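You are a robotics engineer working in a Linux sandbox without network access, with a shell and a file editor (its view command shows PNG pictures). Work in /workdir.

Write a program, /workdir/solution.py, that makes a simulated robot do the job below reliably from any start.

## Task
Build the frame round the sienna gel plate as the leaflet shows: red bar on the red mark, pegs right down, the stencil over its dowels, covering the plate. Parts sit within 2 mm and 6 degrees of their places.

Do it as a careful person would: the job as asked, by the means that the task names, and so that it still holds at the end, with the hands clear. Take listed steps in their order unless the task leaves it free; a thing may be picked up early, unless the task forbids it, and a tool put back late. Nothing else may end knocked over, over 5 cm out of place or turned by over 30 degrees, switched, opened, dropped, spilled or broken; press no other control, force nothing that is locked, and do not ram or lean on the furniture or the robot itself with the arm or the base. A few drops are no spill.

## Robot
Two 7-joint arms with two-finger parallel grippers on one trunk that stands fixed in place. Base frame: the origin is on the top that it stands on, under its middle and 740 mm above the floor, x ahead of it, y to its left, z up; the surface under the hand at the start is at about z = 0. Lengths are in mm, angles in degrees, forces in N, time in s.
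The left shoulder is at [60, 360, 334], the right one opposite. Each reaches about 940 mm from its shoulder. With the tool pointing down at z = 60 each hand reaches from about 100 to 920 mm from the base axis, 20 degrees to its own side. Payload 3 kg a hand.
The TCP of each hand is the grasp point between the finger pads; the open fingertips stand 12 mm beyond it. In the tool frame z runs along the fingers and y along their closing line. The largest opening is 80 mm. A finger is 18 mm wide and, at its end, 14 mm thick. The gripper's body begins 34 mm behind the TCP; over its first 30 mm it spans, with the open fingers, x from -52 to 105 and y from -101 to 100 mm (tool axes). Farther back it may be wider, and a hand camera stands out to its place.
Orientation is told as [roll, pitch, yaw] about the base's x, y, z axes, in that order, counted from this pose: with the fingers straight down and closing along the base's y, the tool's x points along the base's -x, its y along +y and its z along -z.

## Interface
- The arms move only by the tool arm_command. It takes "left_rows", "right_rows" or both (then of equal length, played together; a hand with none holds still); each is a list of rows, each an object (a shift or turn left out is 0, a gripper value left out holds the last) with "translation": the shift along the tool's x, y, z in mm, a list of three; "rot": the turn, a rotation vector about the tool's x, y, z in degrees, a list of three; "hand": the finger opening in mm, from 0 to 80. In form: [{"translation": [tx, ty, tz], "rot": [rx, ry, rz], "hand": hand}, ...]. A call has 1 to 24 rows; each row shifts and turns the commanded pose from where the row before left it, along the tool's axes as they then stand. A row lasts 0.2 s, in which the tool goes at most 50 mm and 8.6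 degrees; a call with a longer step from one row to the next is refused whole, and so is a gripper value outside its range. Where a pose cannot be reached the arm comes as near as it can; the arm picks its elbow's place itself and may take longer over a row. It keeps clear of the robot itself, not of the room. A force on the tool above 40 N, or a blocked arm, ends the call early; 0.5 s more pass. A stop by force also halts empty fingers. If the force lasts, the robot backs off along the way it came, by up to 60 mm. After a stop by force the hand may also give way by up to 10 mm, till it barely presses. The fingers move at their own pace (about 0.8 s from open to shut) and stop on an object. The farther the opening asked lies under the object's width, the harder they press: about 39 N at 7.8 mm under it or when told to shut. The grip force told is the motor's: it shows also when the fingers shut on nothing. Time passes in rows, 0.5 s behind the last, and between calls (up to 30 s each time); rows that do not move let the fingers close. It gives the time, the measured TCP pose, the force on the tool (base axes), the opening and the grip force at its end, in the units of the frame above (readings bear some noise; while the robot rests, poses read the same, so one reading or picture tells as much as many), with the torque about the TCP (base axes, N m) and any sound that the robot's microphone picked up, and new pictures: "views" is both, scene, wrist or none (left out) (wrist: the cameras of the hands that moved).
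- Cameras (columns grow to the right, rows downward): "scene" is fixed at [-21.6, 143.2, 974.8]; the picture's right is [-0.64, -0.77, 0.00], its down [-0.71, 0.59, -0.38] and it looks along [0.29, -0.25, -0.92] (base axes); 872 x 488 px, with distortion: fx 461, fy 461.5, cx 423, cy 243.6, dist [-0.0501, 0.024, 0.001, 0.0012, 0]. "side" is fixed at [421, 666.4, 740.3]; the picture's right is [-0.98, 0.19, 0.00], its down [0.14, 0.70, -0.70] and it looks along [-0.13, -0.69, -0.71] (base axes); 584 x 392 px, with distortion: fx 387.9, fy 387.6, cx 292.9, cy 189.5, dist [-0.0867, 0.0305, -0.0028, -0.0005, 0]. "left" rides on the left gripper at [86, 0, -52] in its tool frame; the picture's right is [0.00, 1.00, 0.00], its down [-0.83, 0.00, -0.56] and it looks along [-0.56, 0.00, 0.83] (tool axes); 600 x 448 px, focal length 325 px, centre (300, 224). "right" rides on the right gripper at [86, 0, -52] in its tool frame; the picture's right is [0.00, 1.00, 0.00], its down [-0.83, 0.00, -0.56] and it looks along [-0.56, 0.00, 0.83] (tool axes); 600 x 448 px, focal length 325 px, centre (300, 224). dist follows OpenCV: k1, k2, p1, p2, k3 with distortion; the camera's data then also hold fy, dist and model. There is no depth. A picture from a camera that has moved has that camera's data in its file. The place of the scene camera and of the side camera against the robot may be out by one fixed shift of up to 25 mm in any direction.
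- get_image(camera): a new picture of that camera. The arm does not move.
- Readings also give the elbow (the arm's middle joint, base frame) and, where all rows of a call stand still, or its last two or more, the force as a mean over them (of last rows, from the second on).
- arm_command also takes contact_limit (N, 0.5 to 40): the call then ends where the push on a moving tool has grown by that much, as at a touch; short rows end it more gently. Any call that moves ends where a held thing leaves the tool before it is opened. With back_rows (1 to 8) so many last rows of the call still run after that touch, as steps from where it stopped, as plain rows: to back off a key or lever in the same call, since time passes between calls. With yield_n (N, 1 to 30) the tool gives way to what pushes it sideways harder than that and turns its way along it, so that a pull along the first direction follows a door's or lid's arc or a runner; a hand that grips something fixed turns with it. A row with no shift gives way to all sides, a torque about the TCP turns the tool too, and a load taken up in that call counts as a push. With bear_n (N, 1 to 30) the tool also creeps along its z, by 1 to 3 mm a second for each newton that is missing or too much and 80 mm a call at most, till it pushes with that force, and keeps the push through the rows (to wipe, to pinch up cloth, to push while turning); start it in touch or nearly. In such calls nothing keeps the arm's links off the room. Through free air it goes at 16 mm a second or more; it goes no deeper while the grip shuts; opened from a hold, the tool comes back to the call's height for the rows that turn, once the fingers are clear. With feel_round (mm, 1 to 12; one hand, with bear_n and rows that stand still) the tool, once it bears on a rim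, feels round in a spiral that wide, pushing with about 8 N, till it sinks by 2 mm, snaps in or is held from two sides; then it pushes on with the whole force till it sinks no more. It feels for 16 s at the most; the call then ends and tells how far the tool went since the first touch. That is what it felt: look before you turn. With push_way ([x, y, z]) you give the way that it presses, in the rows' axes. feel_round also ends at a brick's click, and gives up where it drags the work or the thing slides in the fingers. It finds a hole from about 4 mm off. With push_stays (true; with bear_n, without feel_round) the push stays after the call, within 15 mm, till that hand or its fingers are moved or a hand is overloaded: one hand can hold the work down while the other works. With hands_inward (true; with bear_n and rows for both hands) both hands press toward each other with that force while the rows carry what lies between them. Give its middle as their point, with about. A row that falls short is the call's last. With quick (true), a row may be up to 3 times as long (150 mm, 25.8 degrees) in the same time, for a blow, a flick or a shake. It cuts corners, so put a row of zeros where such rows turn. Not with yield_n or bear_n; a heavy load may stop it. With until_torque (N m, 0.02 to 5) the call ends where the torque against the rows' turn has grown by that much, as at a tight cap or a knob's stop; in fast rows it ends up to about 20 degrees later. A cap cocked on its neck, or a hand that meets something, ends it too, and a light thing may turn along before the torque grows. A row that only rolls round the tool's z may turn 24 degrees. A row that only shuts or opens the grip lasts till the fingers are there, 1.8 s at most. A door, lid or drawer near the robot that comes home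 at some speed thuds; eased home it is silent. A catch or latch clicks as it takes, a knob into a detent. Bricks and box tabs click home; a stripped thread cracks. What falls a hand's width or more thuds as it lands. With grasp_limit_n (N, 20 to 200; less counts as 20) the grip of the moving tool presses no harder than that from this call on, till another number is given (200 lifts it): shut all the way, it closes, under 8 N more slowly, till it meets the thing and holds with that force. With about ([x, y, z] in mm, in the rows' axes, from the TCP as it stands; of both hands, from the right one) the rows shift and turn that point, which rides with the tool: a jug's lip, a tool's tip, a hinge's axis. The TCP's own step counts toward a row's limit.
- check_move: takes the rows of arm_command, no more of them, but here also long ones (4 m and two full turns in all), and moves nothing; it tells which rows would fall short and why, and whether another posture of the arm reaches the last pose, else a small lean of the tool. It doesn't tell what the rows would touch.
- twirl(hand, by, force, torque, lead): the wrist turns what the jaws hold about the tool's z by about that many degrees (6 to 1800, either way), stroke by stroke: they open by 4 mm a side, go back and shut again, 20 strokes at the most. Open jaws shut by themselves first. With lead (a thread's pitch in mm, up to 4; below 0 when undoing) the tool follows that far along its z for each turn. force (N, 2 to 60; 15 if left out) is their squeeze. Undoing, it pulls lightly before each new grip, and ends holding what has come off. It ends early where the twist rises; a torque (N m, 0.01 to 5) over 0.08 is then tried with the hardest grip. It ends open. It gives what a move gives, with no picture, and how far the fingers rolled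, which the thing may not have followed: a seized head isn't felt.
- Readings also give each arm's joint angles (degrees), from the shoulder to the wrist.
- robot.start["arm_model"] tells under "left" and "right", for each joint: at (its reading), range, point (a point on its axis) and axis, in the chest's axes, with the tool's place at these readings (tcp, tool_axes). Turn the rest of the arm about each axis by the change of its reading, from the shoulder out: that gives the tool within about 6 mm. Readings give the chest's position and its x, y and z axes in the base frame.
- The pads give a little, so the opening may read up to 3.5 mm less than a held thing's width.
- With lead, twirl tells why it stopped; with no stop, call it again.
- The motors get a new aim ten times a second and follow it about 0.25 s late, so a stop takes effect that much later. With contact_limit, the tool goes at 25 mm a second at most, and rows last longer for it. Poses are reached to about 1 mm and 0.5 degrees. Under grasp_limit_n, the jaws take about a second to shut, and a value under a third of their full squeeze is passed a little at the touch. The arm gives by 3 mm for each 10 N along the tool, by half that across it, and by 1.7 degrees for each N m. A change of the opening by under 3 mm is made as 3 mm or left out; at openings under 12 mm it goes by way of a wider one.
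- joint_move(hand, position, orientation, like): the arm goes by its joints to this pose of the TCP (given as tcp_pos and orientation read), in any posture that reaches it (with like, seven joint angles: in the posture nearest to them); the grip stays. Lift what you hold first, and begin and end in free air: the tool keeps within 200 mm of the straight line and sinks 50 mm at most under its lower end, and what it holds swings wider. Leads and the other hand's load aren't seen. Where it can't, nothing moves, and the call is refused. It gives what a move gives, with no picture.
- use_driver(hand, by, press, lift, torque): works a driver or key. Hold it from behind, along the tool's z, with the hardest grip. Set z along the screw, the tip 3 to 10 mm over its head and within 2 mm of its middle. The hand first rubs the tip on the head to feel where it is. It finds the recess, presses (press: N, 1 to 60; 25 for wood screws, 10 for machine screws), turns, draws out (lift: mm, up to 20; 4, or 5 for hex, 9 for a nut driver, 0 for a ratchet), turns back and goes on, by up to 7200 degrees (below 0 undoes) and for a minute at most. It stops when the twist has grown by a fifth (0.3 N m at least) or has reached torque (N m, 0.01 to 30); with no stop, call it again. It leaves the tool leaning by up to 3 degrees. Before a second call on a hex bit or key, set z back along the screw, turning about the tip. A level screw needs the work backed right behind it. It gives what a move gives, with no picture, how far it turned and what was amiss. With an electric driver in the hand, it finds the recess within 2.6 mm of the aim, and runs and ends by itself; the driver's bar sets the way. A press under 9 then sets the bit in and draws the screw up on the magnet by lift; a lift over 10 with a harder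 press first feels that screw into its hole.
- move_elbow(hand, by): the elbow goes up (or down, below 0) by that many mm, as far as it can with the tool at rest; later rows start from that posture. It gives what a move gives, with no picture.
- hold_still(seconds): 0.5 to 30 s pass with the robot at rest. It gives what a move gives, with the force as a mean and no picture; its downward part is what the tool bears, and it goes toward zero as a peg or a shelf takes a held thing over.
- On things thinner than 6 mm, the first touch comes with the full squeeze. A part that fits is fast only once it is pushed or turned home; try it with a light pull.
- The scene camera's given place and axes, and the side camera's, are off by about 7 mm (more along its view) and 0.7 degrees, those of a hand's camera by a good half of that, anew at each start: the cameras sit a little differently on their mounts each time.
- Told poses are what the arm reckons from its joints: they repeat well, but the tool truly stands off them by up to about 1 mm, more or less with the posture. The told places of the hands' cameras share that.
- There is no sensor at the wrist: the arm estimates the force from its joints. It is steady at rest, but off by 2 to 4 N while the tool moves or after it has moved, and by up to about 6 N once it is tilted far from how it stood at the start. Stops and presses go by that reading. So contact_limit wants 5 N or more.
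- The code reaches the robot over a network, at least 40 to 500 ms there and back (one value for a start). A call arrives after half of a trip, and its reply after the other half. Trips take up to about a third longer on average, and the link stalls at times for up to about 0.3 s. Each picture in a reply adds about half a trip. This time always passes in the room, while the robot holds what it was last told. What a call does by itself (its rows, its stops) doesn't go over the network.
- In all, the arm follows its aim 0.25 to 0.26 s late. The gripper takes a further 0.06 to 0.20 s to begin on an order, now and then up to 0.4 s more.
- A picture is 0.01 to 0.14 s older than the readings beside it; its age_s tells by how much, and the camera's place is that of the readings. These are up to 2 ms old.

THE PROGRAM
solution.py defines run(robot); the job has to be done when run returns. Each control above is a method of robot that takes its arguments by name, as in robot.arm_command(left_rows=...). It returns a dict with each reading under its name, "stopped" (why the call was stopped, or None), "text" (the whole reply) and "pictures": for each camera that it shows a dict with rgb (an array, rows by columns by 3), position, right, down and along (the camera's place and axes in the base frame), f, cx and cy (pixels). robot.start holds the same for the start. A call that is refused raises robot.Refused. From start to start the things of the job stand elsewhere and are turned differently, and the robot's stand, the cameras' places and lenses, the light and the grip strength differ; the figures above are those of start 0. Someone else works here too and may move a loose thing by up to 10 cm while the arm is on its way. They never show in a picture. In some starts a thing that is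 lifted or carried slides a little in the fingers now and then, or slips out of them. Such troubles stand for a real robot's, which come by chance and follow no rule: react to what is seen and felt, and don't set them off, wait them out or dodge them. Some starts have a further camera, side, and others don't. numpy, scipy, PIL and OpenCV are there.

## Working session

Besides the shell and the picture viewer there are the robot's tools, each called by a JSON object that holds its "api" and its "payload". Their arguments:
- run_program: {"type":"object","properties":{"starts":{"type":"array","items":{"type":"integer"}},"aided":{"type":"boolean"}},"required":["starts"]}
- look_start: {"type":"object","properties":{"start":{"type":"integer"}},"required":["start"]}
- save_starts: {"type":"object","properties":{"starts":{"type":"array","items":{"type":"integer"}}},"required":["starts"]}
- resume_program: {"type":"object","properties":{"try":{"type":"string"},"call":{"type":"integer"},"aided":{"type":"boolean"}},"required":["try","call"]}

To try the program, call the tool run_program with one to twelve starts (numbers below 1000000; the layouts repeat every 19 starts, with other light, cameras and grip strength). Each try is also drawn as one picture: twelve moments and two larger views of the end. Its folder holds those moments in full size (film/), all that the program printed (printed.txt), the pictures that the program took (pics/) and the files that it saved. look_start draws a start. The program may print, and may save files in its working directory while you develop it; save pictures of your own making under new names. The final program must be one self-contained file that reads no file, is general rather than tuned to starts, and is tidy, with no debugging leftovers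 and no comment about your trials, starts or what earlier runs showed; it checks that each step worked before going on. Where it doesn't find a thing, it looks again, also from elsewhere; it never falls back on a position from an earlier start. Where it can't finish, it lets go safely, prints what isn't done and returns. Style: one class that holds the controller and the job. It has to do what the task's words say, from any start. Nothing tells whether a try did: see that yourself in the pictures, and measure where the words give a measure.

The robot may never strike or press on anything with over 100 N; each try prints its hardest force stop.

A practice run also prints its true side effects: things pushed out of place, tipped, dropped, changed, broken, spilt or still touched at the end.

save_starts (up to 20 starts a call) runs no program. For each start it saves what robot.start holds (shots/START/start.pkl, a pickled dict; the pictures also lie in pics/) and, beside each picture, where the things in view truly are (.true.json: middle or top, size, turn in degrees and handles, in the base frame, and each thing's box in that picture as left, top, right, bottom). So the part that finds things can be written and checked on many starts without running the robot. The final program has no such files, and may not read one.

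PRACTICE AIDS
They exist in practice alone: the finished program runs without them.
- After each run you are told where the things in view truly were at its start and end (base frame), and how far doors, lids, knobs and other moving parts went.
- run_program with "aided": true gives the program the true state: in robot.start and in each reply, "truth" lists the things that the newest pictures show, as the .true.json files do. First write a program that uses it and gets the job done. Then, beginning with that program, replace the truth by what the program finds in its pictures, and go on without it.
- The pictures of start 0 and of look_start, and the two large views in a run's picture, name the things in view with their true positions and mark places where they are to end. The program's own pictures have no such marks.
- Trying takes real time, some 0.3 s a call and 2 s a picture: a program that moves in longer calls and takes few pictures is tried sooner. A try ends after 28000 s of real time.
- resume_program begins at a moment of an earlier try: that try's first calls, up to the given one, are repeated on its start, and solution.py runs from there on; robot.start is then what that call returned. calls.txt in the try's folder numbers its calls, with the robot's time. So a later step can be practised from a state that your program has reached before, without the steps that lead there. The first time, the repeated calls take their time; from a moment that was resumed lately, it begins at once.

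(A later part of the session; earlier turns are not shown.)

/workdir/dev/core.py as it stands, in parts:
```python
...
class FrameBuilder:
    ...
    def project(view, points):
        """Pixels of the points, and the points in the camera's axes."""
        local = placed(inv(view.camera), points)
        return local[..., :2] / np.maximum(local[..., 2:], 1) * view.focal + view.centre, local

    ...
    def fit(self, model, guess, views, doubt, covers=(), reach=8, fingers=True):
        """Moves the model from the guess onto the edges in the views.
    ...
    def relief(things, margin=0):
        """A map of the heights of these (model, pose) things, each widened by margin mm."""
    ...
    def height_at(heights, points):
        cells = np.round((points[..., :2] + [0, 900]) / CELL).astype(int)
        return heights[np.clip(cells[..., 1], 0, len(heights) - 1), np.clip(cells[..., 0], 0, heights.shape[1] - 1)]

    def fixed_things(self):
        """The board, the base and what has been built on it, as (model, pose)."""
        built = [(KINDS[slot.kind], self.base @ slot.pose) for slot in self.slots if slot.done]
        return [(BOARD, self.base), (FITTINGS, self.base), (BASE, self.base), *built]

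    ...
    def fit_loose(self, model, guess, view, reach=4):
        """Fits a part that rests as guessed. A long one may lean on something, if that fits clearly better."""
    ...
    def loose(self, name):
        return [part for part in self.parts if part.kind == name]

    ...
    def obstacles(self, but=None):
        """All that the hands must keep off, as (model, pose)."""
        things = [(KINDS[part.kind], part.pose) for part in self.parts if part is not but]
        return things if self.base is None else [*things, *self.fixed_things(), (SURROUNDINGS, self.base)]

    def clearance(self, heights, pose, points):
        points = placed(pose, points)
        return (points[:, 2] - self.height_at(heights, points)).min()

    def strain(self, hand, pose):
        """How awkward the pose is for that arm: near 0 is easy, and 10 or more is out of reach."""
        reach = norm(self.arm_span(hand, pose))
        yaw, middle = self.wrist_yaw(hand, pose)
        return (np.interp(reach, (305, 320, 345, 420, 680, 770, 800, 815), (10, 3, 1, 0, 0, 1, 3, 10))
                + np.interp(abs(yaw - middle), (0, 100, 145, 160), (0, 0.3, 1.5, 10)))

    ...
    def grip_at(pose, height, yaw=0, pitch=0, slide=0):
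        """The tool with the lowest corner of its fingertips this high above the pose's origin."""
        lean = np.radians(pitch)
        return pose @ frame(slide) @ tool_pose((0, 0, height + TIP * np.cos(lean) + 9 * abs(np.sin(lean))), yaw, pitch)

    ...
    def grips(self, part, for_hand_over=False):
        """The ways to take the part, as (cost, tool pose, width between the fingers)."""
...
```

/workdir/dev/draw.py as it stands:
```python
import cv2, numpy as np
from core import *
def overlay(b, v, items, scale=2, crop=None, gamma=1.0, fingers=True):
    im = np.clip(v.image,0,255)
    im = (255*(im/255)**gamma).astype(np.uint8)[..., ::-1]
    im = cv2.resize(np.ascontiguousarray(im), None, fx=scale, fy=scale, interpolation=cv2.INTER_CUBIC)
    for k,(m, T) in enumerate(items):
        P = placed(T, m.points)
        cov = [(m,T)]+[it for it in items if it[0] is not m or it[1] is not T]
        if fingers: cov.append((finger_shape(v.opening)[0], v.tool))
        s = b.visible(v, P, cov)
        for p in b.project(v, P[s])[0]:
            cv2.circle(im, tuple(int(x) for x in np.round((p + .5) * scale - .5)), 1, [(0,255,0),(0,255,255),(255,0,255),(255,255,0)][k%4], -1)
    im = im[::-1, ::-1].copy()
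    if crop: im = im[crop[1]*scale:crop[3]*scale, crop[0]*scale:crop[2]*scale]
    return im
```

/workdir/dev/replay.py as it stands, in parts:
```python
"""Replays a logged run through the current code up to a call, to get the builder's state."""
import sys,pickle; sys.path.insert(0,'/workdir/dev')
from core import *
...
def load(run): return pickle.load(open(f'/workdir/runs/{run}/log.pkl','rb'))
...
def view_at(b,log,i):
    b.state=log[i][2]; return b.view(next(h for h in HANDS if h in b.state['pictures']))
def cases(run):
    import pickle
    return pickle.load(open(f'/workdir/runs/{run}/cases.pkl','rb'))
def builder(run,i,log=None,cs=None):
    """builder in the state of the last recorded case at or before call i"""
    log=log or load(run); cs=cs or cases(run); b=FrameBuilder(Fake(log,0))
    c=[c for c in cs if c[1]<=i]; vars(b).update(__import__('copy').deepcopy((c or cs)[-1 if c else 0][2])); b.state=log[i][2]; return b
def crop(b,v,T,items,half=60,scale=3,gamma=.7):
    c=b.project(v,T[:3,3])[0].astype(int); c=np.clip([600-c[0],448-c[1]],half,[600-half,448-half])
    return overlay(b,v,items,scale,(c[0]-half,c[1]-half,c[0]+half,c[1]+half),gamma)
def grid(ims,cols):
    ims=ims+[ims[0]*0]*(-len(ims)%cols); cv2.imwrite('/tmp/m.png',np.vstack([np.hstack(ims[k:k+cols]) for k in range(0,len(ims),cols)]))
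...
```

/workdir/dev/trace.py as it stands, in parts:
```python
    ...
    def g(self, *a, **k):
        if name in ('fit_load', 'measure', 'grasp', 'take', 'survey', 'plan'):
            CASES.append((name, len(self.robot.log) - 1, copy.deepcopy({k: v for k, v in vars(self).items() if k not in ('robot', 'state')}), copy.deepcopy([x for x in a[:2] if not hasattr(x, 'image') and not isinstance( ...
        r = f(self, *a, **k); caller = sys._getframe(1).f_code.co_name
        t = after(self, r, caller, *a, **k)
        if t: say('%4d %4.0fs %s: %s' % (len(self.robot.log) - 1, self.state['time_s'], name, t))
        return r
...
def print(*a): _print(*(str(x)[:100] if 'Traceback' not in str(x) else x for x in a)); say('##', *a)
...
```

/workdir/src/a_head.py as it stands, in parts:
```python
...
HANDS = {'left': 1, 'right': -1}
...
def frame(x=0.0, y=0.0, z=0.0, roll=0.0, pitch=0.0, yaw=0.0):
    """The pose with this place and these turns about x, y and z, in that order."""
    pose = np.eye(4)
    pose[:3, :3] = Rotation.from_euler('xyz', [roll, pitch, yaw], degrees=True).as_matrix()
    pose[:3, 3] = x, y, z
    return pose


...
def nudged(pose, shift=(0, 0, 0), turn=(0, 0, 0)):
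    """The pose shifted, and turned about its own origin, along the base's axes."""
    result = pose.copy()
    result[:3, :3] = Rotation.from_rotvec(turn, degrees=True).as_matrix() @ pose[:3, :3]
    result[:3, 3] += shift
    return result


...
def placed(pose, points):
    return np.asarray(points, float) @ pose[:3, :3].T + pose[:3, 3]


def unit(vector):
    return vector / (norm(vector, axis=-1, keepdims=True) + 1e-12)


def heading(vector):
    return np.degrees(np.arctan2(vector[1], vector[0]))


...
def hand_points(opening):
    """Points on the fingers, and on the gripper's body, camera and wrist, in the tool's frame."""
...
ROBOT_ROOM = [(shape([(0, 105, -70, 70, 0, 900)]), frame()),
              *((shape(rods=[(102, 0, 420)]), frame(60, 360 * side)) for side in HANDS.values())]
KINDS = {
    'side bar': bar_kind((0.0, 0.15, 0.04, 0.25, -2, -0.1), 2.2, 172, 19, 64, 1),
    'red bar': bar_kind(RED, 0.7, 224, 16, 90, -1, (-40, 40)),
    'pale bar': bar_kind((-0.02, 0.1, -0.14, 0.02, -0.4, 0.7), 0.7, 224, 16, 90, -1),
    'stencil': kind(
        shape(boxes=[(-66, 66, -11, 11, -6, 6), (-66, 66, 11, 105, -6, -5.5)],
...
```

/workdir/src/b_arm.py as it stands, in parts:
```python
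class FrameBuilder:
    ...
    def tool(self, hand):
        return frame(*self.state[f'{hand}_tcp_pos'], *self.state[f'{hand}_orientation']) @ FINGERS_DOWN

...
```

{"api": "run_program", "payload": {"starts": [19,22,33,35], "aided": true}}

```text
start 19: the program ran to its end; ended at 1421 s after 525 calls; force stops 0; side effects: none; picture: runs/032_start19/film.png
truly, at the start (base frame, mm): dark side bar middle [385.0, 183.0, 22.0], turned -88.0 degrees; dark side bar middle [385.0, -167.0, 22.0], turned -92.0 degrees; pale front bar middle [385.0, -227.0, 20.0], turned 1.0 degrees; red back bar middle [385.0, -287.0, 20.0], turned -1.0 degrees; yellow peg middle [245.0, -167.0, 30.0], turned -90.0 degrees; yellow peg middle [245.0, -217.0, 30.0], turned -90.0 degrees; yellow peg middle [245.0, -267.0, 30.0], turned -90.0 degrees; yellow peg middle [245.0, -317.0, 30.0], turned -90.0 degrees; register dowel middle [232.0, 155.0, 30.0], turned 81.0 degrees; register dowel middle [245.0, 258.0, 30.0], turned -90.0 degrees; framed pebble stencil middle [351.0, 309.0, 19.0], turned -145.0 degrees; frame leaflet middle [620.0, 8.0, 133.0], turned -90.0 degrees; gel plate base middle [320.0, 8.0, 26.0], turned -90.0 degrees; frame project board middle [355.0, 8.0, 16.0], turned -90.0 degrees; spotted cloth middle [332.0, 521.0, 15.0], its own corners [[468.0, 591.0, 1.0], [253.0, 601.0, 1.0], [205.0, 443.0, 1.0], [448.0, 453.0, 2.0]], 38% lying open
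truly, at the end (base frame, mm): dark side bar middle [320.0, 98.0, 31.0], turned -90.0 degrees; dark side bar middle [321.0, -82.0, 31.0], turned -90.0 degrees; pale front bar middle [385.0, -227.0, 20.0], turned 1.0 degrees; red back bar middle [386.0, 8.0, 36.0], turned 90.0 degrees; yellow peg middle [245.0, -167.0, 30.0], turned -90.0 degrees; yellow peg middle [245.0, -217.0, 30.0], turned -90.0 degrees; yellow peg middle [245.0, -267.0, 30.0], turned -90.0 degrees; yellow peg middle [245.0, -317.0, 30.0], turned -90.0 degrees; register dowel middle [232.0, 155.0, 30.0], turned 81.0 degrees; register dowel middle [245.0, 258.0, 30.0], turned -90.0 degrees; framed pebble stencil middle [351.0, 309.0, 19.0], turned -145.0 degrees; teal t-shirt middle [329.0, -496.0, 32.0], its own corners (two of the hem, then the upper outer ends) [[241.0, -504.0, 2.0], [314.0, -491.0, 1.0], [374.0, -594.0, 1.0], [270.0, -420.0, 1.0]], the middle of its top edge [416.0, -519.0, 2.0], 21% lying open; spotted cloth middle [332.0, 521.0, 15.0], its own corners [[468.0, 591.0, 1.0], [253.0, 601.0, 1.0], [205.0, 443.0, 1.0], [448.0, 453.0, 2.0]], 38% lying open
Fitting a side bar: dropped on purpose
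Fitting a side bar: dropped on purpose
Fitting a red bar: dropped on purpose
Fitting a red bar: the red bar does not sit right down
Fitting a red bar: no hand can take the red bar
Fitting a red bar: no hand can take the red bar
Fitting a red bar: no hand can take the red bar
Fitting a red bar: the red bar is not where it was seen
Fitting a red bar: the red bar is not where it was seen
Fitting a red bar: no hand can take the red bar
Fitting a red bar: no red bar is found
Fitting a red bar: no hand can take the red bar
Fitting a red bar: no hand can take the red bar
Fitting a red bar: no hand can take the red bar
Not done: red bar, pale bar, peg, peg, peg, peg, dowel, dowel, stencil.
cpu 326 s

start 22: the program ran to its end; ended at 1607 s after 790 calls; force stops 0; side effects: none; picture: runs/032_start22/film.png
truly, at the start (base frame, mm): dark side bar middle [385.0, 183.0, 22.0], turned -88.0 degrees; dark side bar middle [385.0, -167.0, 22.0], turned -92.0 degrees; pale front bar middle [385.0, -227.0, 20.0], turned 1.0 degrees; red back bar middle [385.0, -287.0, 20.0], turned -1.0 degrees; yellow peg middle [245.0, -167.0, 30.0], turned -90.0 degrees; yellow peg middle [245.0, -217.0, 30.0], turned -90.0 degrees; yellow peg middle [245.0, -267.0, 30.0], turned -90.0 degrees; yellow peg middle [245.0, -317.0, 30.0], turned -90.0 degrees; register dowel middle [206.0, 153.0, 30.0], turned 176.0 degrees; register dowel middle [219.0, 264.0, 30.0], turned -11.0 degrees; framed pebble stencil middle [422.0, 298.0, 19.0], turned -49.0 degrees; frame leaflet middle [620.0, 8.0, 133.0], turned -90.0 degrees; frame project board middle [355.0, 8.0, 16.0], turned -90.0 degrees; gel plate base middle [320.0, 8.0, 26.0], turned -90.0 degrees; teal t-shirt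 middle [329.0, -496.0, 32.0], its own corners (two of the hem, then the upper outer ends) [[241.0, -504.0, 2.0], [314.0, -491.0, 1.0], [374.0, -594.0, 1.0], [270.0, -420.0, 1.0]], the middle of its top edge [416.0, -519.0, 2.0], 21% lying open; spotted cloth middle [332.0, 521.0, 15.0], its own corners [[468.0, 591.0, 1.0], [253.0, 601.0, 1.0], [205.0, 443.0, 1.0], [448.0, 453.0, 2.0]], 38% lying open
truly, at the end (base frame, mm): dark side bar middle [320.0, -83.0, 31.0], turned -90.0 degrees; dark side bar middle [320.0, 97.0, 31.0], turned -90.0 degrees; pale front bar middle [256.0, 7.0, 32.0], turned 90.0 degrees; red back bar middle [383.0, 7.0, 32.0], turned -90.0 degrees; yellow peg middle [384.0, 97.0, 34.0], turned -91.0 degrees; yellow peg middle [255.0, -83.0, 34.0], turned -91.0 degrees; yellow peg middle [256.0, 97.0, 34.0], turned -78.0 degrees; yellow peg middle [383.0, -83.0, 34.0], turned -91.0 degrees; register dowel middle [383.0, -32.0, 42.0], turned 173.0 degrees; register dowel middle [383.0, 48.0, 42.0], turned -12.0 degrees; framed pebble stencil middle [336.0, 8.0, 47.0], turned -90.0 degrees; teal t-shirt middle [329.0, -496.0, 32.0], its own corners (two of the hem, then the upper outer ends) [[241.0, -504.0, 2.0], [314.0, -491.0, 1.0], [374.0, -594.0, 1.0], [270.0, -420.0, 1.0]], the middle of its top edge [416.0, -519.0, 2.0], 21% lying open; spotted cloth middle [332.0, 521.0, 15.0], its own corners [[468.0, 591.0, 1.0], [253.0, 601.0, 1.0], [205.0, 443.0, 1.0], [448.0, 453.0, 2.0]], 38% lying open
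Fitting a side bar: dropped on purpose
Fitting a side bar: dropped on purpose
Fitting a red bar: dropped on purpose
Fitting a red bar: the red bar is not where it was seen
Fitting a red bar: the red bar is not where it was seen
Fitting a red bar: the red bar rests otherwise than it seemed
Fitting a pale bar: dropped on purpose
Fitting a peg: dropped on purpose
Fitting a peg: dropped on purpose
Fitting a peg: dropped on purpose
Fitting a peg: dropped on purpose
Fitting a dowel: the dowel rests otherwise than it seemed
Fitting a dowel: dropped on purpose
Fitting a dowel: dropped on purpose
Fitting a stencil: dropped on purpose
The frame is built.
cpu 237 s

start 33: the program ran to its end; ended at 1346 s after 733 calls; force stops 0; side effects: none; picture: runs/032_start33/film.png
truly, at the start (base frame, mm): dark side bar middle [420.0, 118.0, 22.0], turned -96.0 degrees; dark side bar middle [385.0, -267.0, 22.0], turned -92.0 degrees; pale front bar middle [385.0, -327.0, 20.0], turned 1.0 degrees; red back bar middle [414.0, -418.0, 20.0], turned 161.0 degrees; yellow peg middle [245.0, -267.0, 30.0], turned -90.0 degrees; yellow peg middle [245.0, -317.0, 30.0], turned -90.0 degrees; yellow peg middle [245.0, -367.0, 30.0], turned -90.0 degrees; yellow peg middle [245.0, -417.0, 30.0], turned -90.0 degrees; register dowel middle [245.0, 98.0, 30.0], turned -90.0 degrees; register dowel middle [279.0, 202.0, 30.0], turned -7.0 degrees; framed pebble stencil middle [486.0, 219.0, 19.0], turned 94.0 degrees; frame leaflet middle [620.0, -92.0, 133.0], turned -90.0 degrees; teal t-shirt middle [329.0, -596.0, 32.0], its own corners (two of the hem, then the upper outer ends) [[242.0, -603.0, 2.0], [314.0, -591.0, 1.0], [374.0, -694.0, 1.0], [270.0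, -520.0, 1.0]], the middle of its top edge [416.0, -619.0, 2.0], 21% lying open; frame project board middle [355.0, -92.0, 16.0], turned -90.0 degrees; gel plate base middle [320.0, -92.0, 26.0], turned -90.0 degrees
truly, at the end (base frame, mm): dark side bar middle [320.0, -2.0, 31.0], turned 90.0 degrees; dark side bar middle [320.0, -182.0, 31.0], turned -90.0 degrees; pale front bar middle [256.0, -91.0, 32.0], turned 90.0 degrees; red back bar middle [384.0, -92.0, 32.0], turned 90.0 degrees; yellow peg middle [384.0, -2.0, 34.0], turned -92.0 degrees; yellow peg middle [256.0, -182.0, 34.0], turned -93.0 degrees; yellow peg middle [219.0, -271.0, 19.0], turned -51.0 degrees; yellow peg middle [256.0, -2.0, 34.0], turned -90.0 degrees; register dowel middle [245.0, 98.0, 30.0], turned -90.0 degrees; register dowel middle [279.0, 202.0, 30.0], turned -7.0 degrees; framed pebble stencil middle [486.0, 219.0, 19.0], turned 94.0 degrees; teal t-shirt middle [329.0, -596.0, 32.0], its own corners (two of the hem, then the upper outer ends) [[242.0, -603.0, 2.0], [314.0, -591.0, 1.0], [374.0, -694.0, 1.0], [270.0, -520.0, 1.0]], the middle of its top edge [416.0, -619.0, 2.0], 21% lying open; spotted cloth middle [332.0, 421.0, 15.0], its own corners [[468.0, 491.0, 1.0], [253.0, 501.0, 1.0], [205.0, 343.0, 1.0], [448.0, 353.0, 2.0]], 38% lying open
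Fitting a side bar: dropped on purpose
Fitting a side bar: dropped on purpose
Fitting a red bar: dropped on purpose
Fitting a pale bar: dropped on purpose
Fitting a peg: dropped on purpose
Fitting a peg: dropped on purpose
Fitting a peg: dropped on purpose
Fitting a peg: no hand can take the peg
Fitting a peg: no hand can take the peg
Fitting a peg: no hand can take the peg
Fitting a peg: no hand can take the peg
Fitting a peg: the peg rests otherwise than it seemed
Fitting a peg: the peg is not where it was seen
Fitting a peg: no hand can take the peg
Fitting a peg: the peg is not where it was seen
Fitting a peg: the peg is not where it was seen
Fitting a peg: no peg is found
Fitting a peg: no hand can take the peg
Fitting a peg: no hand can take the peg
Not done: peg, dowel, dowel, stencil.
cpu 147 s

start 35: the program ran to its end; ended at 1866 s after 880 calls; force stops 0; side effects: none; picture: runs/032_start35/film.png
truly, at the start (base frame, mm): dark side bar middle [385.0, 33.0, 22.0], turned -88.0 degrees; dark side bar middle [385.0, -317.0, 22.0], turned -92.0 degrees; pale front bar middle [385.0, -377.0, 20.0], turned 1.0 degrees; red back bar middle [385.0, -437.0, 20.0], turned -1.0 degrees; yellow peg middle [245.0, -317.0, 30.0], turned -90.0 degrees; yellow peg middle [245.0, -367.0, 30.0], turned -90.0 degrees; yellow peg middle [245.0, -417.0, 30.0], turned -90.0 degrees; yellow peg middle [245.0, -467.0, 30.0], turned -90.0 degrees; register dowel middle [154.0, 22.0, 18.0], turned 72.0 degrees; register dowel middle [279.0, 143.0, 30.0], turned 37.0 degrees; framed pebble stencil middle [438.0, 150.0, 19.0], turned 7.0 degrees; frame leaflet middle [620.0, -142.0, 133.0], turned -90.0 degrees; teal t-shirt middle [329.0, -646.0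, 32.0], its own corners (two of the hem, then the upper outer ends) [[241.0, -654.0, 2.0], [314.0, -641.0, 1.0], [374.0, -744.0, 1.0], [270.0, -570.0, 1.0]], the middle of its top edge [416.0, -669.0, 2.0], 21% lying open; gel plate base middle [320.0, -142.0, 26.0], turned -90.0 degrees; frame project board middle [355.0, -142.0, 16.0], turned -90.0 degrees
truly, at the end (base frame, mm): dark side bar middle [319.0, -52.0, 31.0], turned -90.0 degrees; dark side bar middle [319.0, -232.0, 31.0], turned -90.0 degrees; pale front bar middle [255.0, -142.0, 32.0], turned 90.0 degrees; red back bar middle [384.0, -141.0, 32.0], turned 90.0 degrees; yellow peg middle [384.0, -51.0, 34.0], turned -91.0 degrees; yellow peg middle [244.0, -283.0, 22.0], turned 76.0 degrees; yellow peg middle [255.0, -232.0, 34.0], turned -90.0 degrees; yellow peg middle [255.0, -52.0, 34.0], turned -154.0 degrees; register dowel middle [154.0, 22.0, 18.0], turned 72.0 degrees; register dowel middle [279.0, 143.0, 30.0], turned 37.0 degrees; framed pebble stencil middle [438.0, 150.0, 19.0], turned 8.0 degrees; teal t-shirt middle [329.0, -646.0, 32.0], its own corners (two of the hem, then the upper outer ends) [[241.0, -654.0, 2.0], [314.0, -641.0, 1.0], [374.0, -744.0, 1.0], [270.0, -570.0, 1.0]], the middle of its top edge [416.0, -669.0, 2.0], 21% lying open; spotted cloth middle [332.0, 371.0, 15.0], its own corners [[468.0, 441.0, 1.0], [253.0, 451.0, 1.0], [205.0, 293.0, 1.0], [448.0, 303.0, 2.0]], 38% lying open
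Fitting a side bar: dropped on purpose
Fitting a side bar: stopped in row 6 (left hand): the force on the tool changed by as much as was as
Fitting a side bar: the side bar is not where it was seen
Fitting a side bar: dropped on purpose
Fitting a red bar: dropped on purpose
Fitting a pale bar: dropped on purpose
Fitting a peg: dropped on purpose
Fitting a peg: dropped on purpose
Fitting a peg: dropped on purpose
Fitting a peg: no hand can take the peg
Fitting a peg: no hand can take the peg
Fitting a peg: no hand can take the peg
Fitting a peg: the peg is not where it was seen
Fitting a peg: no peg is found
Fitting a peg: no hand can take the peg
Fitting a peg: no hand can take the peg
Fitting a peg: the peg is not where it was seen
Fitting a peg: no hand can take the peg
Fitting a peg: the peg is not where it was seen
Fitting a peg: no hand can take the peg
Fitting a peg: no peg is found
Not done: peg, dowel, dowel, stencil.
cpu 185 s
```

```bash
cd /workdir; grep -v "note_parts" runs/032_start19/trace.txt | cut -c1-230 | awk '/DROP red/{f=1} f' | head -40; echo; grep -v "note_parts" runs/032_start22/trace.txt | cut -c1-200 | sed -n 4,30p
```

```text
## DROP red bar [384.0 -41.0 100.6] [([393.0, -41.0, 41.0], 19)]
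## Fitting a red bar: dropped on purpose
 125  326s recover: done
 133  348s plan: red bar (396.7 -40.4 31.9|z -0.00 0.00 1.00|x74) -> left cost 0.9 open 38 grip (400.9 -26.0 44.9|z 0.00 -0.00 -1.00|x74) put (383.6 24.0 45.3|z 0.00 0.00 -1.00|x90)
 135  356s look_again: red bar (395.3 -46.4 33.4|z 0.03 0.09 1.00|x74) q0.57 ERR[2.3 -5.4 -7.6] t6/19 !!
 139  368s grasp: left w20.2 f30 held (-14.5 0.0 13.3|z -0.01 -0.01 -1.00|x-0)
 143  376s fit_load: red bar held (-14.3 -0.9 14.5|z -0.01 -0.01 -1.00|x0) w20.0 ERR[-1.1 -3.9 -12.1] t0/1 !!
 145  379s fit_load: red bar held (-14.3 -0.9 14.5|z -0.01 -0.01 -1.00|x0) w20.0 ERR[-0.6 -4.2 -12.5] t0/1 !!
 158  412s measure: red bar err mean [0.8 0.2 5.1] max 6.6 base [320.5 8.4 24.4] ERR[-4.9 0.4 0.5] t4/28 !! !!
 169  444s measure: red bar err mean [-0.7 -0.5 3.0] max 5.4 base [319.6 8.2 24.7] ERR[-2.1 -0.1 -0.3] t11/26 !! !!
 180  475s measure: red bar err mean [0.6 0.2 3.2] max 5.7 base [320.6 8.6 24.6] ERR[-0.9 0.3 -0.2] t12/25 !! !!
 191  505s measure: red bar err mean [-0.6 0.4 3.0] max 4.9 base [320.0 8.5 24.3] ERR[-1.7 0.1 -0.7] t10/25 !! !!
## Fitting a red bar: the red bar does not sit right down
 191  505s recover: done
 191  505s plan: red bar (384.3 8.1 35.3|z -0.18 -0.00 0.98|x90) -> none !!
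 191  505s plan: red bar (384.3 8.1 35.3|z -0.18 -0.00 0.98|x90) -> none !!
## Fitting a red bar: no hand can take the red bar
 191  505s recover: done
 199  526s plan: red bar (384.0 7.7 32.1|z -0.00 0.00 1.00|x90) -> none !!
 199  526s plan: red bar (384.0 7.7 32.1|z -0.00 0.00 1.00|x90) -> none !!
## Fitting a red bar: no hand can take the red bar
 199  526s recover: done
 209  557s plan: red bar (383.7 7.8 33.0|z -0.00 0.00 1.00|x90) -> none !!
 209  557s plan: red bar (383.7 7.8 33.0|z -0.00 0.00 1.00|x90) -> none !!
## Fitting a red bar: no hand can take the red bar
 209  557s recover: done
 266  725s plan: red bar (382.5 3.4 60.4|z -1.00 -0.01 -0.00|x90) -> left cost 1.1 open 38 grip (382.2 45.5 70.3|z 0.00 -0.01 -1.00|x90) put (388.0 7.3 157.3|z -0.00 -0.71 -0.71|x180)
## Fitting a red bar: the red bar is not where it was seen
 270  740s recover: hover q0.47 (384.4 34.3 55.6|z -0.00 0.00 -1.00|x90) ERR[-1.6 26.3 19.6] t0/25 !!
 329  896s plan: red bar (382.8 -1.1 60.2|z -1.00 -0.01 -0.00|x90) -> right cost 1.1 open 38 grip (383.1 -43.2 70.1|z 0.00 0.01 -1.00|x-90) put (388.0 -7.3 157.3|z -0.00 0.71 -0.71|x180)
## Fitting a red bar: the red bar is not where it was seen
 333  915s recover: hover q0.41 (382.7 -14.9 57.0|z -1.00 -0.01 -0.00|x90) ERR[-3.3 -22.9 21.0] t90/25 !!
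 394 1078s plan: red bar (383.9 7.7 32.1|z -0.00 -0.00 1.00|x90) -> none !!
 394 1078s plan: red bar (383.9 7.7 32.1|z -0.00 -0.00 1.00|x90) -> none !!
## Fitting a red bar: no hand can take the red bar
 394 1078s recover: done
## Fitting a red bar: no red bar is found
 500 1350s recover: done
 505 1363s plan: red bar (382.3 7.4 32.0|z 0.00 0.00 1.00|x90) -> none !!
 505 1363s plan: red bar (382.3 7.4 32.0|z 0.00 0.00 1.00|x90) -> none !!

  28   70s grasp: left w19.2 f40 held (0.0 0.0 14.6|z 0.00 -0.00 -1.00|x180)
## DROP side bar [352.4 -124.2 87.4] [([351.0, -138.0, 22.0], 90)]
## Fitting a side bar: dropped on purpose
  35   79s recover: done
  41   90s plan: side bar (385.3 182.7 21.5|z 0.00 0.00 1.00|x2) -> right cost 0.9 open 38 grip (385.3 182.7 36.0|z -0.00 -0.00 -1.00|x2) put (320.1 -81.9 45.4|z 0.00 0.00 -1.00|x-0)
  44  104s look_again: side bar (384.5 182.6 21.6|z 0.00 0.00 1.00|x2) q0.87 ERR[-0.5 -0.4 -0.4] t0/0
  48  111s grasp: right w19.0 f40 held (-0.2 0.0 14.4|z -0.00 0.00 -1.00|x0)
  52  118s fit_load: side bar held (0.1 -0.1 15.4|z -0.00 0.00 -1.00|x0) w19.0 ERR[0.2 -0.4 -1.0] t1/0
  61  141s measure: side bar err mean [-0.3 0.0 0.2] max 0.6 base [320.1 8.9 24.6] ERR[-0.5 1.0 0.3] t0/0
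  61  141s plan: side bar (351.3 -136.6 21.7|z -0.07 -1.00 -0.00|x176) -> none !!
  64  146s plan: side bar (351.3 -136.6 21.7|z -0.07 -1.00 -0.00|x176) -> left cost 1.5 open 38 grip (351.5 -136.6 38.1|z -0.01 0.00 -1.00|x-4) put (389.4 -167.3 39.1|z -0.00 0.00 -1.00|x-4)
  67  155s look_again: side bar (351.0 -137.2 21.6|z -0.07 -1.00 -0.00|x176) q0.87 ERR[0.0 0.8 -0.4] t90/90
  70  163s look_again: side bar (351.4 -137.1 21.7|z -0.07 -1.00 -0.00|x176) q0.82 ERR[0.4 0.9 -0.3] t90/90
  71  164s grasp: left w17.9 f40 held (-0.4 0.0 16.5|z -0.00 1.00 0.00|x-180)
  78  175s plan: side bar (389.4 -167.3 22.6|z -0.07 -1.00 -0.00|x176) -> left cost 0.6 open 38 grip (431.3 -170.4 32.9|z -0.00 0.00 -1.00|x-4) put (472.0 7.3 157.3|z -0.00 -0.71 -0.71|x-0)
  80  178s look_again: side bar (388.3 -167.0 21.4|z -0.08 -1.00 -0.00|x176) q0.85 ERR[-0.7 -0.0 -0.6] t90/90
  84  185s grasp: left w18.2 f40 held (-41.1 0.0 10.3|z -0.00 1.00 -0.01|x-180)
  87  191s fit_load: side bar held (-41.3 -0.0 10.5|z -0.00 1.00 -0.00|x-180) w18.2 ERR[-0.8 0.1 -0.7] t45/45
  90  198s fit: hand_over side bar q0.81 [1.0 0.8 0.2 0.5 -0.1 -0.2]
  93  202s grasp: right w19.2 f40 held (-42.0 0.0 10.4|z 0.00 -0.00 -1.00|x0)
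 104  225s plan: side bar (369.1 272.8 22.1|z 0.00 -0.00 1.00|x-90) -> right cost 1.0 open 38 grip (369.1 272.8 36.6|z -0.00 0.00 -1.00|x-90) put (320.4 98.9 45.6|z -0.00 -0.00 -1.00|x-0)
 106  229s look_again: side bar (367.4 272.6 22.1|z 0.00 0.00 1.00|x-90) q0.81 ERR[-0.6 -0.4 -0.9] t0/0
 109  234s look_again: side bar (367.8 272.0 21.2|z 0.00 0.00 1.00|x-90) q0.65 ERR[-0.2 -1.0 -1.8] t0/0
 110  237s grasp: right w18.6 f41 held (0.6 0.0 16.1|z -0.00 -0.00 -1.00|x0)
## DROP side bar [335.9 156.8 90.8] [([346.0, 174.0, 29.0], 97)]
## Fitting a side bar: dropped on purpose
 117  247s recover: done
```

```bash
cd /workdir && for s in 33 35; do echo == $s; grep -v "note_parts" runs/032_start$s/trace.txt | cut -c1-200 | awk '/DROP peg/{n++} n>=3' | head -22 | grep -v "fit_load\|grasp\|push_down\|look_again"; done; python - <<'EOF'
import sys; sys.path.insert(0,'/workdir/dev')
from replay import *
ims=[]
for run,p in (('032_start33',(219,-271,19)),('032_start35',(244,-283,22)),('032_start19',(386,8,36))):
    log=load(run); cs=cases(run); best=None
    for i in range(len(log)-1,len(log)-200,-1):
        r=log[i][2]
        if r.get('pictures'):
            b=builder(run,i,log,cs); v=view_at(b,log,i); px,l=b.project(v,np.array(p,float))
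            d=l[2]+norm(px-[300,224])*.7
            if best is None or d<best[0]: best=(d,i,b,v)
    d,i,b,v=best; print(run,i,d,[t for t in log[i][2]['truth'] if norm(np.subtract(t.get('centre',[0,0,0]),p))<3])
    ims.append(crop(b,v,frame(*p),[],half=70,scale=3))
    del log
grid(ims,3)
EOF
```

```text
== 33
## DROP peg [231.5 -250.9 111.7] [([256.0, -182.0, 34.0], 0), ([219.0, -271.0, 19.0], 80)]
## Fitting a peg: dropped on purpose
 407  824s recover: done
 415  841s plan: peg (244.5 -416.2 28.5|z -0.00 0.00 1.00|x-0) -> left cost 3.4 open 34 grip (244.5 -416.2 50.7|z -0.22 -0.13 -0.97|x30) put (255.7 -2.0 54.9|z -0.22 -0.13 -0.97|x30)
 423  858s way_round: [205.0 -1.6]
 451  904s measure: peg err mean [-0.1 0.1 -0.2] max 0.3 base [319.7 -92.5 23.5] ERR[-0.2 -0.1 -1.3] t1/0
 451  904s plan: peg (218.9 -269.7 18.9|z -0.65 -0.75 0.14|x-131) -> none !!
 451  904s plan: peg (218.9 -269.7 18.9|z -0.65 -0.75 0.14|x-131) -> none !!
## Fitting a peg: no hand can take the peg
 451  904s recover: done
 456  914s plan: peg (218.8 -270.1 18.0|z -0.64 -0.75 0.14|x-131) -> none !!
 456  914s plan: peg (218.8 -270.1 18.0|z -0.64 -0.75 0.14|x-131) -> none !!
## Fitting a peg: no hand can take the peg
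 456  914s recover: done
 465  927s plan: peg (218.9 -270.6 17.8|z -0.61 -0.78 0.14|x-128) -> none !!
 465  927s plan: peg (218.9 -270.6 17.8|z -0.61 -0.78 0.14|x-128) -> none !!
## Fitting a peg: no hand can take the peg
== 35
## DROP peg [258.6 -348.1 116.4] [([244.0, -283.0, 22.0], 97), ([279.0, -347.0, 19.0], 80)]
## Fitting a peg: dropped on purpose
 361  860s recover: done
 364  865s plan: peg (243.5 -284.7 19.1|z -0.91 -0.40 0.14|x-156) -> none !!
 364  865s plan: peg (243.5 -284.7 19.1|z -0.91 -0.40 0.14|x-156) -> none !!
 364  865s plan: peg (277.9 -347.2 19.1|z 0.99 -0.04 0.14|x-2) -> none !!
 367  871s plan: peg (277.9 -347.2 19.1|z 0.99 -0.04 0.14|x-2) -> left cost 1.2 open 34 grip (277.9 -347.2 26.9|z 0.00 0.00 -1.00|x-2) put (302.2 34.2 27.8|z -0.14 0.00 -0.99|x-2)
 375  892s way_round: [206.2 -292.0] [205.3 8.0]
## [stop] 379 stopped in row 13 (left hand): the force on the tool changed by as much as was asked; the commanded pose now l
 382  907s plan: peg (301.1 34.2 20.1|z 1.00 -0.03 0.00|x-2) -> left cost 0.8 open 34 grip (290.2 34.6 27.9|z 0.00 0.00 -1.00|x178) put (435.0 13.3 122.7|z 0.00 -0.71 -0.71|x90)
 395  942s fit: hand_over peg q0.58 [-1.6 -1.8 -1.4 0.1 -0.1 -0.1]
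 402  958s way_round: [255.4 7.8]
032_start33 592 225.1758659687934 [{'name': 'yellow peg', 'centre': [219.0, -271.0, 19.0], 'size': [16.0, 16.0, 35.0], 'yaw': -51.0, 'tilt': 80, 'foot_top_z': [5.0, 33.0]}]
032_start35 753 228.13944791453233 [{'name': 'yellow peg', 'centre': [244.0, -283.0, 22.0], 'size': [16.0, 16.0, 35.0], 'yaw': 76.0, 'tilt': 97, 'foot_top_z': [10.0, 33.0]}]
032_start19 331 240.2634172303011 [{'name': 'red back bar', 'centre': [386.0, 8.0, 36.0], 'size': [224.0, 20.0, 16.0], 'yaw': 90.0, 'tilt': 25, 'foot_top_z': [25.0, 47.0]}]
```

View /tmp/m.png

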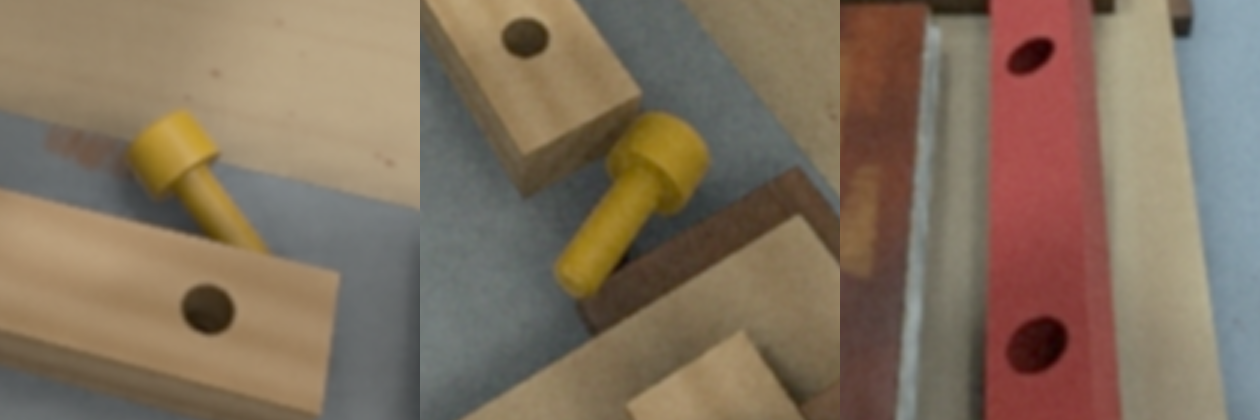

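```bash
cd /workdir && cat dev/slips.py; for r in 026 027 028 029 030; do grep -H "^## Fitting" runs/${r}_*/trace.txt | sed 's/runs\///; s/\/trace.txt:## Fitting a//' | cut -c1-110 | grep -i "left the\|slip\|not seen in the f\|leaves\|held" ; done | head -40
```

```text
import sys,glob; sys.path.insert(0,'/workdir/dev')
from replay import *
for run in sys.argv[1:]:
    log=load(run)
    for i,(n,kw,r) in enumerate(log):
        if r.get('stopped') and 'left the tool' in r['stopped']:
            h='left' if 'left hand' in r['stopped'] else 'right'
            j=max(k for k in range(i) if log[k][2].get(h+'_grip_force',99)<10)+1
            T=np.array(log[j][2][h+'_tcp_pos'])
            c=lambda r:[t for t in r.get('truth',[]) if 'tilt' in t and 'base' not in t['name'] and 'board' not in t['name']]
            t=min(c(log[j][2]),key=lambda t:norm(T-t['centre']))
            before=[x['centre'] for x in c(log[j][2]) if x['name']==t['name'] and x is not t]
            u=[x for x in c(log[i+1][2]) if x['name']==t['name'] and all(norm(np.subtract(x['centre'],y))>3 for y in before)]
            print(run,i,t['name'],'grasp t%.0f'%log[j][2]['time_s'],T.round(),'lost t%.0f'%r['time_s'],np.round(r[h+'_tcp_pos']),'lands',[(x['centre'],x['tilt']) for x in u])
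029_start11 red bar: stopped in row 4 (left hand): the held thing left the tool; the commanded pose is now the
029_start11 red bar: stopped in row 8 (left hand): the held thing left the tool; the commanded pose is now the
029_start11 stencil: stopped in row 3 (right hand): the held thing left the tool; the commanded pose is now th
029_start4 dowel: stopped in row 19 (right hand): the held thing left the tool; the commanded pose is now the 
029_start6 peg: stopped in row 13 (left hand): the held thing left the tool; the commanded pose is now the mea
030_start11 stencil: stopped in row 14 (right hand): the held thing left the tool; the commanded pose is now t
030_start15 red bar: stopped in row 7 (right hand): the held thing left the tool; the commanded pose is now th
030_start15 red bar: stopped in row 8 (right hand): the held thing left the tool; the commanded pose is now th
030_start15 peg: stopped in row 16 (left hand): the held thing left the tool; the commanded pose is now the me
030_start15 dowel: stopped in row 24 (right hand): the held thing left the tool; the commanded pose is now the
```

```bash
cd /workdir && for d in runs/02[5-9]_* runs/030_*; do grep -q "left the tool" $d/trace.txt 2>/dev/null && python dev/slips.py $(basename $d) 2>&1 | tail -5 | cut -c1-170; done; ls -d runs/02[5-9]_* runs/030_* | wc -l
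```

```text
026_start10 270 register dowel grasp t551 [171. 174.  31.] lost t556 [382. -32.  96.] lands [([366.0, -10.0, 30.0], 90)]
026_start16 96 pale front bar grasp t227 [ 385. -378.   36.] lost t230 [ 371. -350.   84.] lands [([386.0, -380.0, 20.0], 0)]
027_start10 30 dark side bar grasp t77 [ 385. -167.   36.] lost t81 [ 351. -123.   63.] lands [([372.0, -149.0, 22.0], 0)]
027_start10 255 yellow peg grasp t552 [ 245. -316.   50.] lost t558 [ 385. -120.   91.] lands [([380.0, -149.0, 30.0], 0)]
027_start12 360 framed pebble stencil grasp t664 [424. 412.  22.] lost t669 [359.  30.  94.] lands [([310.0, 48.0, 53.0], 7)]
027_start18 268 register dowel grasp t532 [254. 162.  45.] lost t537 [445. 129. 161.] lands [([449.0, 159.0, 30.0], 0)]
027_start18 354 register dowel grasp t690 [313. 183.  26.] lost t697 [428. 156. 246.] lands [([434.0, 153.0, 18.0], 90)]
029_start11 76 red back bar grasp t174 [ 385. -286.   33.] lost t177 [ 385. -228.   68.] lands [([384.0, -271.0, 20.0], 0)]
029_start11 96 red back bar grasp t220 [ 384. -271.   34.] lost t223 [ 384. -129.   72.] lands [([382.0, -169.0, 30.0], 8)]
029_start11 484 framed pebble stencil grasp t950 [342. 264.  29.] lost t953 [336. 264.  54.] lands [([391.0, 258.0, 19.0], 0)]
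029_start4 272 register dowel grasp t547 [170. 147.  32.] lost t553 [445.  73.  78.] lands [([467.0, 119.0, 18.0], 90)]
029_start6 224 yellow peg grasp t472 [ 245. -316.   50.] lost t477 [ 384. -110.   90.] lands [([385.0, -144.0, 30.0], 0)]
030_start11 350 framed pebble stencil grasp t661 [346. 228.  29.] lost t666 [352.  77.  82.] lands [([325.0, 137.0, 47.0], 0)]
030_start15 75 red back bar grasp t160 [ 400. -387.   33.] lost t164 [ 395. -290.   70.] lands [([387.0, -352.0, 34.0], 10)]
030_start15 89 red back bar grasp t188 [ 387. -353.   48.] lost t192 [ 385. -219.   74.] lands [([388.0, -262.0, 34.0], 2)]
030_start15 268 yellow peg grasp t512 [ 259. -455.   52.] lost t517 [ 382. -235.   93.] lands [([387.0, -266.0, 19.0], 80)]
030_start15 335 register dowel grasp t637 [176.  57.  32.] lost t644 [ 444. -120.   84.] lands [([469.0, -89.0, 18.0], 90)]
29
```

```bash
cd /workdir && cat > /tmp/mc.py <<'EOF'
import sys; sys.path.insert(0,'/workdir/dev')
from replay import *
run='032_start33'; log=load(run); cs=cases(run); b=builder(run,451,log,cs); b.parts=[]; del log
rng=np.random.default_rng(0)
H0=b.relief(b.obstacles()); H=b.relief(b.obstacles()+ROBOT_ROOM,2); near=b.relief(b.obstacles(),30)
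def has(grips):
    for cost,grip,width in sorted(grips,key=lambda g:g[0]):
        spare=next((s for s in (18,10,6) if b.clearance(H,grip,hand_points(width+s))>0.3),0)
        if spare and min(cost+b.strain(h,grip)+(18-spare)/6 for h in HANDS)<9: return True
    return False
def ext(part,skews,slides,tipss,etips,pitches=(0,12,-12,22,-22,32)):
    model,pose=KINDS[part.kind],part.pose; level=frame(*pose[:3,3],yaw=heading(pose[:3,2]))
    s=[(abs(p)/14+abs(k)/14+abs(sl)/8+(t+4.5)/2,b.grip_at(level,t,y+k,p,sl),model.width+abs(k)/4) for y,k,p,sl,t in product((0,180),skews,pitches,slides,tipss)]
    e=[(2+abs(p)/14+abs(sl)/4+(t+4.5)/2,b.grip_at(level@frame(yaw=90),t,y,p,sl),36) for y,p,sl,t in product((0,180),pitches,(0,4,-4,7,-7),etips)]
    return s+e
for name in ('peg','dowel'):
    res=[]; bad=[]
    while len(res)<150:
        x,y=rng.uniform(-150,140),rng.uniform(-360,300); c=placed(b.base,(x,y,0)); fl=float(b.height_at(H0,c))
        if fl>13 or b.height_at(near,c)<fl+5: continue
        pose=frame(c[0],c[1],fl+(7 if name=='peg' else 6),pitch=82 if name=='peg' else 90,yaw=rng.uniform(0,360))
        pts=placed(pose,KINDS[name].points)
        if (b.height_at(H0,pts)>fl+1).any(): continue
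        part=SimpleNamespace(kind=name,pose=pose)
        r=[has(b.grips(part))]
        r.append(r[0] or has(ext(part,(0,20,-20,40,-40),(0,7,-7,14,-14),(-4.5,),(-4.5,-1))))
        r.append(r[1] or has(ext(part,(0,20,-20,40,-40),(0,7,-7,14,-14),(-4.5,-1),(-4.5,-1,3))))
        r.append(r[2] or has(ext(part,(0,20,-20,40,-40),(0,7,-7,14,-14,19,-19),(-4.5,-1),(-4.5,-1,3))))
        res.append(r)
        if not r[-1]: bad.append((round(x),round(y),round(fl),round(heading(pose[:3,2]))))
    print(name,1-np.mean(res,0),bad)
for p,yaw in (((219,-271,19),-131),((243.5,-284.7+50,20),-156)):
    part=SimpleNamespace(kind='peg',pose=frame(*p,pitch=82,yaw=yaw))
    print(has(ext(part,(0,20,-20,40,-40),(0,7,-7,14,-14),(-4.5,),(-4.5,-1))),has(ext(part,(0,20,-20,40,-40),(0,7,-7,14,-14),(-4.5,-1),(-4.5,-1,3))))
EOF
python /tmp/mc.py
```

```text
peg [0.22 0.15 0.13 0.13] [(-138, -349, 0, -67), (-142, -278, 0, -119), (-124, 23, 0, 108), (-143, -252, 0, -42), (-136, -229, 0, -131), (-128, 4, 0, 69), (-109, -351, 11, 156), (-107, -175, 11, -97), (-143, -238, 0, 87), (-128, -354, 0, 105), (-141, -316, 0, 10), (-40, -144, 11, -155), (-125, -64, 0, 105), (-140, -272, 0, -60), (-135, -213, 0, 30), (-112, -357, 11, 147), (-135, -345, 0, -154), (-144, -213, 0, 75), (-141, -229, 0, -152)]
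dowel [0.19 0.13 0.11 0.11] [(-141, -216, 0, -103), (-137, -246, 0, 115), (-136, -296, 0, 101), (-112, -325, 11, -58), (-111, -357, 11, 174), (-141, -331, 0, 107), (-111, -333, 11, 160), (-146, -269, 0, -66), (113, -53, 11, -104), (-132, -348, 0, 98), (-90, -162, 11, 59), (-136, -241, 0, -135), (-142, -198, 0, -20), (-92, -353, 11, -4), (-114, -339, 11, -142), (-58, -158, 11, 128), (-133, -248, 0, 89)]
True True
False True
```

```bash
cd /workdir && cat > /tmp/t2.py <<'EOF'
import sys; sys.path.insert(0,'/workdir/dev')
from replay import *
run='032_start19'; log=load(run); cs=cases(run)
b=builder(run,134,log,cs); part=b.loose('red bar')[0]; m=KINDS['red bar']
print([t for t in log[135][2]['truth'] if 'red' in t['name']])
ims=[]
for i in (135,138):
    v=view_at(b,log,i)
    pose,q=b.fit_loose(m,part.pose,v,7); print(i,q,pose[:3,3],pose[:3,2])
    best=[]
    for pitch,roll,dz in product((0,5,-5,10,-10,19,-19),(0,19,-19),(0,8)):
        g=nudged(pose,unit(v.camera[:3,3]-pose[:3,3])*dz)@frame(roll=roll,pitch=pitch)
        p,q=b.fit(m,g,[v],(4,3,3,3,3,3),b.fixed_things(),8); best.append((round(q,2),pitch,roll,dz,p[:3,3].round(1),p[:3,2].round(2),p))
    best.sort(key=lambda x:-x[0])
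    for x in best[:4]: print(x[:-1])
    ims.append(overlay(b,v,[(m,best[0][-1])],1,None,.7))
b=builder(run,143,log,cs); v=view_at(b,log,143); exp=v.tool@b.load.pose
print([t for t in log[143][2]['truth'] if 'red' in t['name']], exp[:3,3])
for z in (0,-4,-8,-12):
    for x in (0,5,-5):
        p,q=b.fit(m,v.tool@frame(x,0,z)@b.load.pose,[v],(1.5,1,2,.5,1,1),reach=6); print(x,z,round(q,2),p[:3,3].round(1))
ims.append(overlay(b,v,[(m,exp)],1,None,.7))
grid(ims,3)
EOF
python /tmp/t2.py
```

```text
[{'name': 'red back bar', 'centre': [393.0, -41.0, 41.0], 'size': [224.0, 20.0, 16.0], 'yaw': 74.0, 'tilt': 19, 'foot_top_z': [20.0, 63.0]}]
135 0.519818318548353 [396.46 -42.6   32.57] [0.02 0.09 1.  ]
(0.89, 5, 19, 8, array([394.2, -40.7,  41.8]), array([ 0.32, -0.  ,  0.95]))
(0.89, -5, 19, 8, array([394.2, -40.7,  41.8]), array([ 0.32, -0.  ,  0.95]))
(0.89, 10, 19, 0, array([394.1, -40.8,  41.6]), array([ 0.32, -0.  ,  0.95]))
(0.88, 0, 19, 0, array([394.1, -40.8,  41.7]), array([ 0.32, -0.  ,  0.95]))
138 0.23971898100066327 [392.87 -38.41  31.85] [-0.  0.  1.]
(0.46, 0, 19, 8, array([396.3, -32.7,  40.9]), array([ 0.33, -0.  ,  0.94]))
(0.33, 0, 19, 0, array([393.2, -40. ,  31.2]), array([ 0.31, -0.11,  0.94]))
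(0.29, 5, 19, 8, array([395.7, -30.9,  31.9]), array([ 0.37, -0.  ,  0.93]))
(0.29, -5, 19, 0, array([393.2, -39.8,  32.7]), array([ 0.32, -0.15,  0.94]))
[{'name': 'red back bar', 'centre': [383.0, 13.0, 67.0], 'size': [224.0, 20.0, 16.0], 'yaw': 90.0, 'tilt': 1, 'foot_top_z': [57.0, 77.0]}] [382.81   8.9   56.12]
0 0 0.28 [381.9   9.1  54.9]
5 0 0.29 [382.1  13.5  56.3]
-5 0 0.25 [382.1   3.5  56.9]
0 -4 0.29 [382.6   9.7  62.9]
5 -4 0.36 [382.4  14.2  60.7]
-5 -4 0.28 [382.3   3.9  59.8]
0 -8 0.63 [382.9  13.4  67.2]
5 -8 0.62 [382.9  13.9  67. ]
-5 -8 0.43 [382.9   5.3  67. ]
0 -12 0.44 [383.    8.7  67.3]
5 -12 0.65 [382.9  13.8  67.7]
-5 -12 0.43 [383.    2.   67.6]
```

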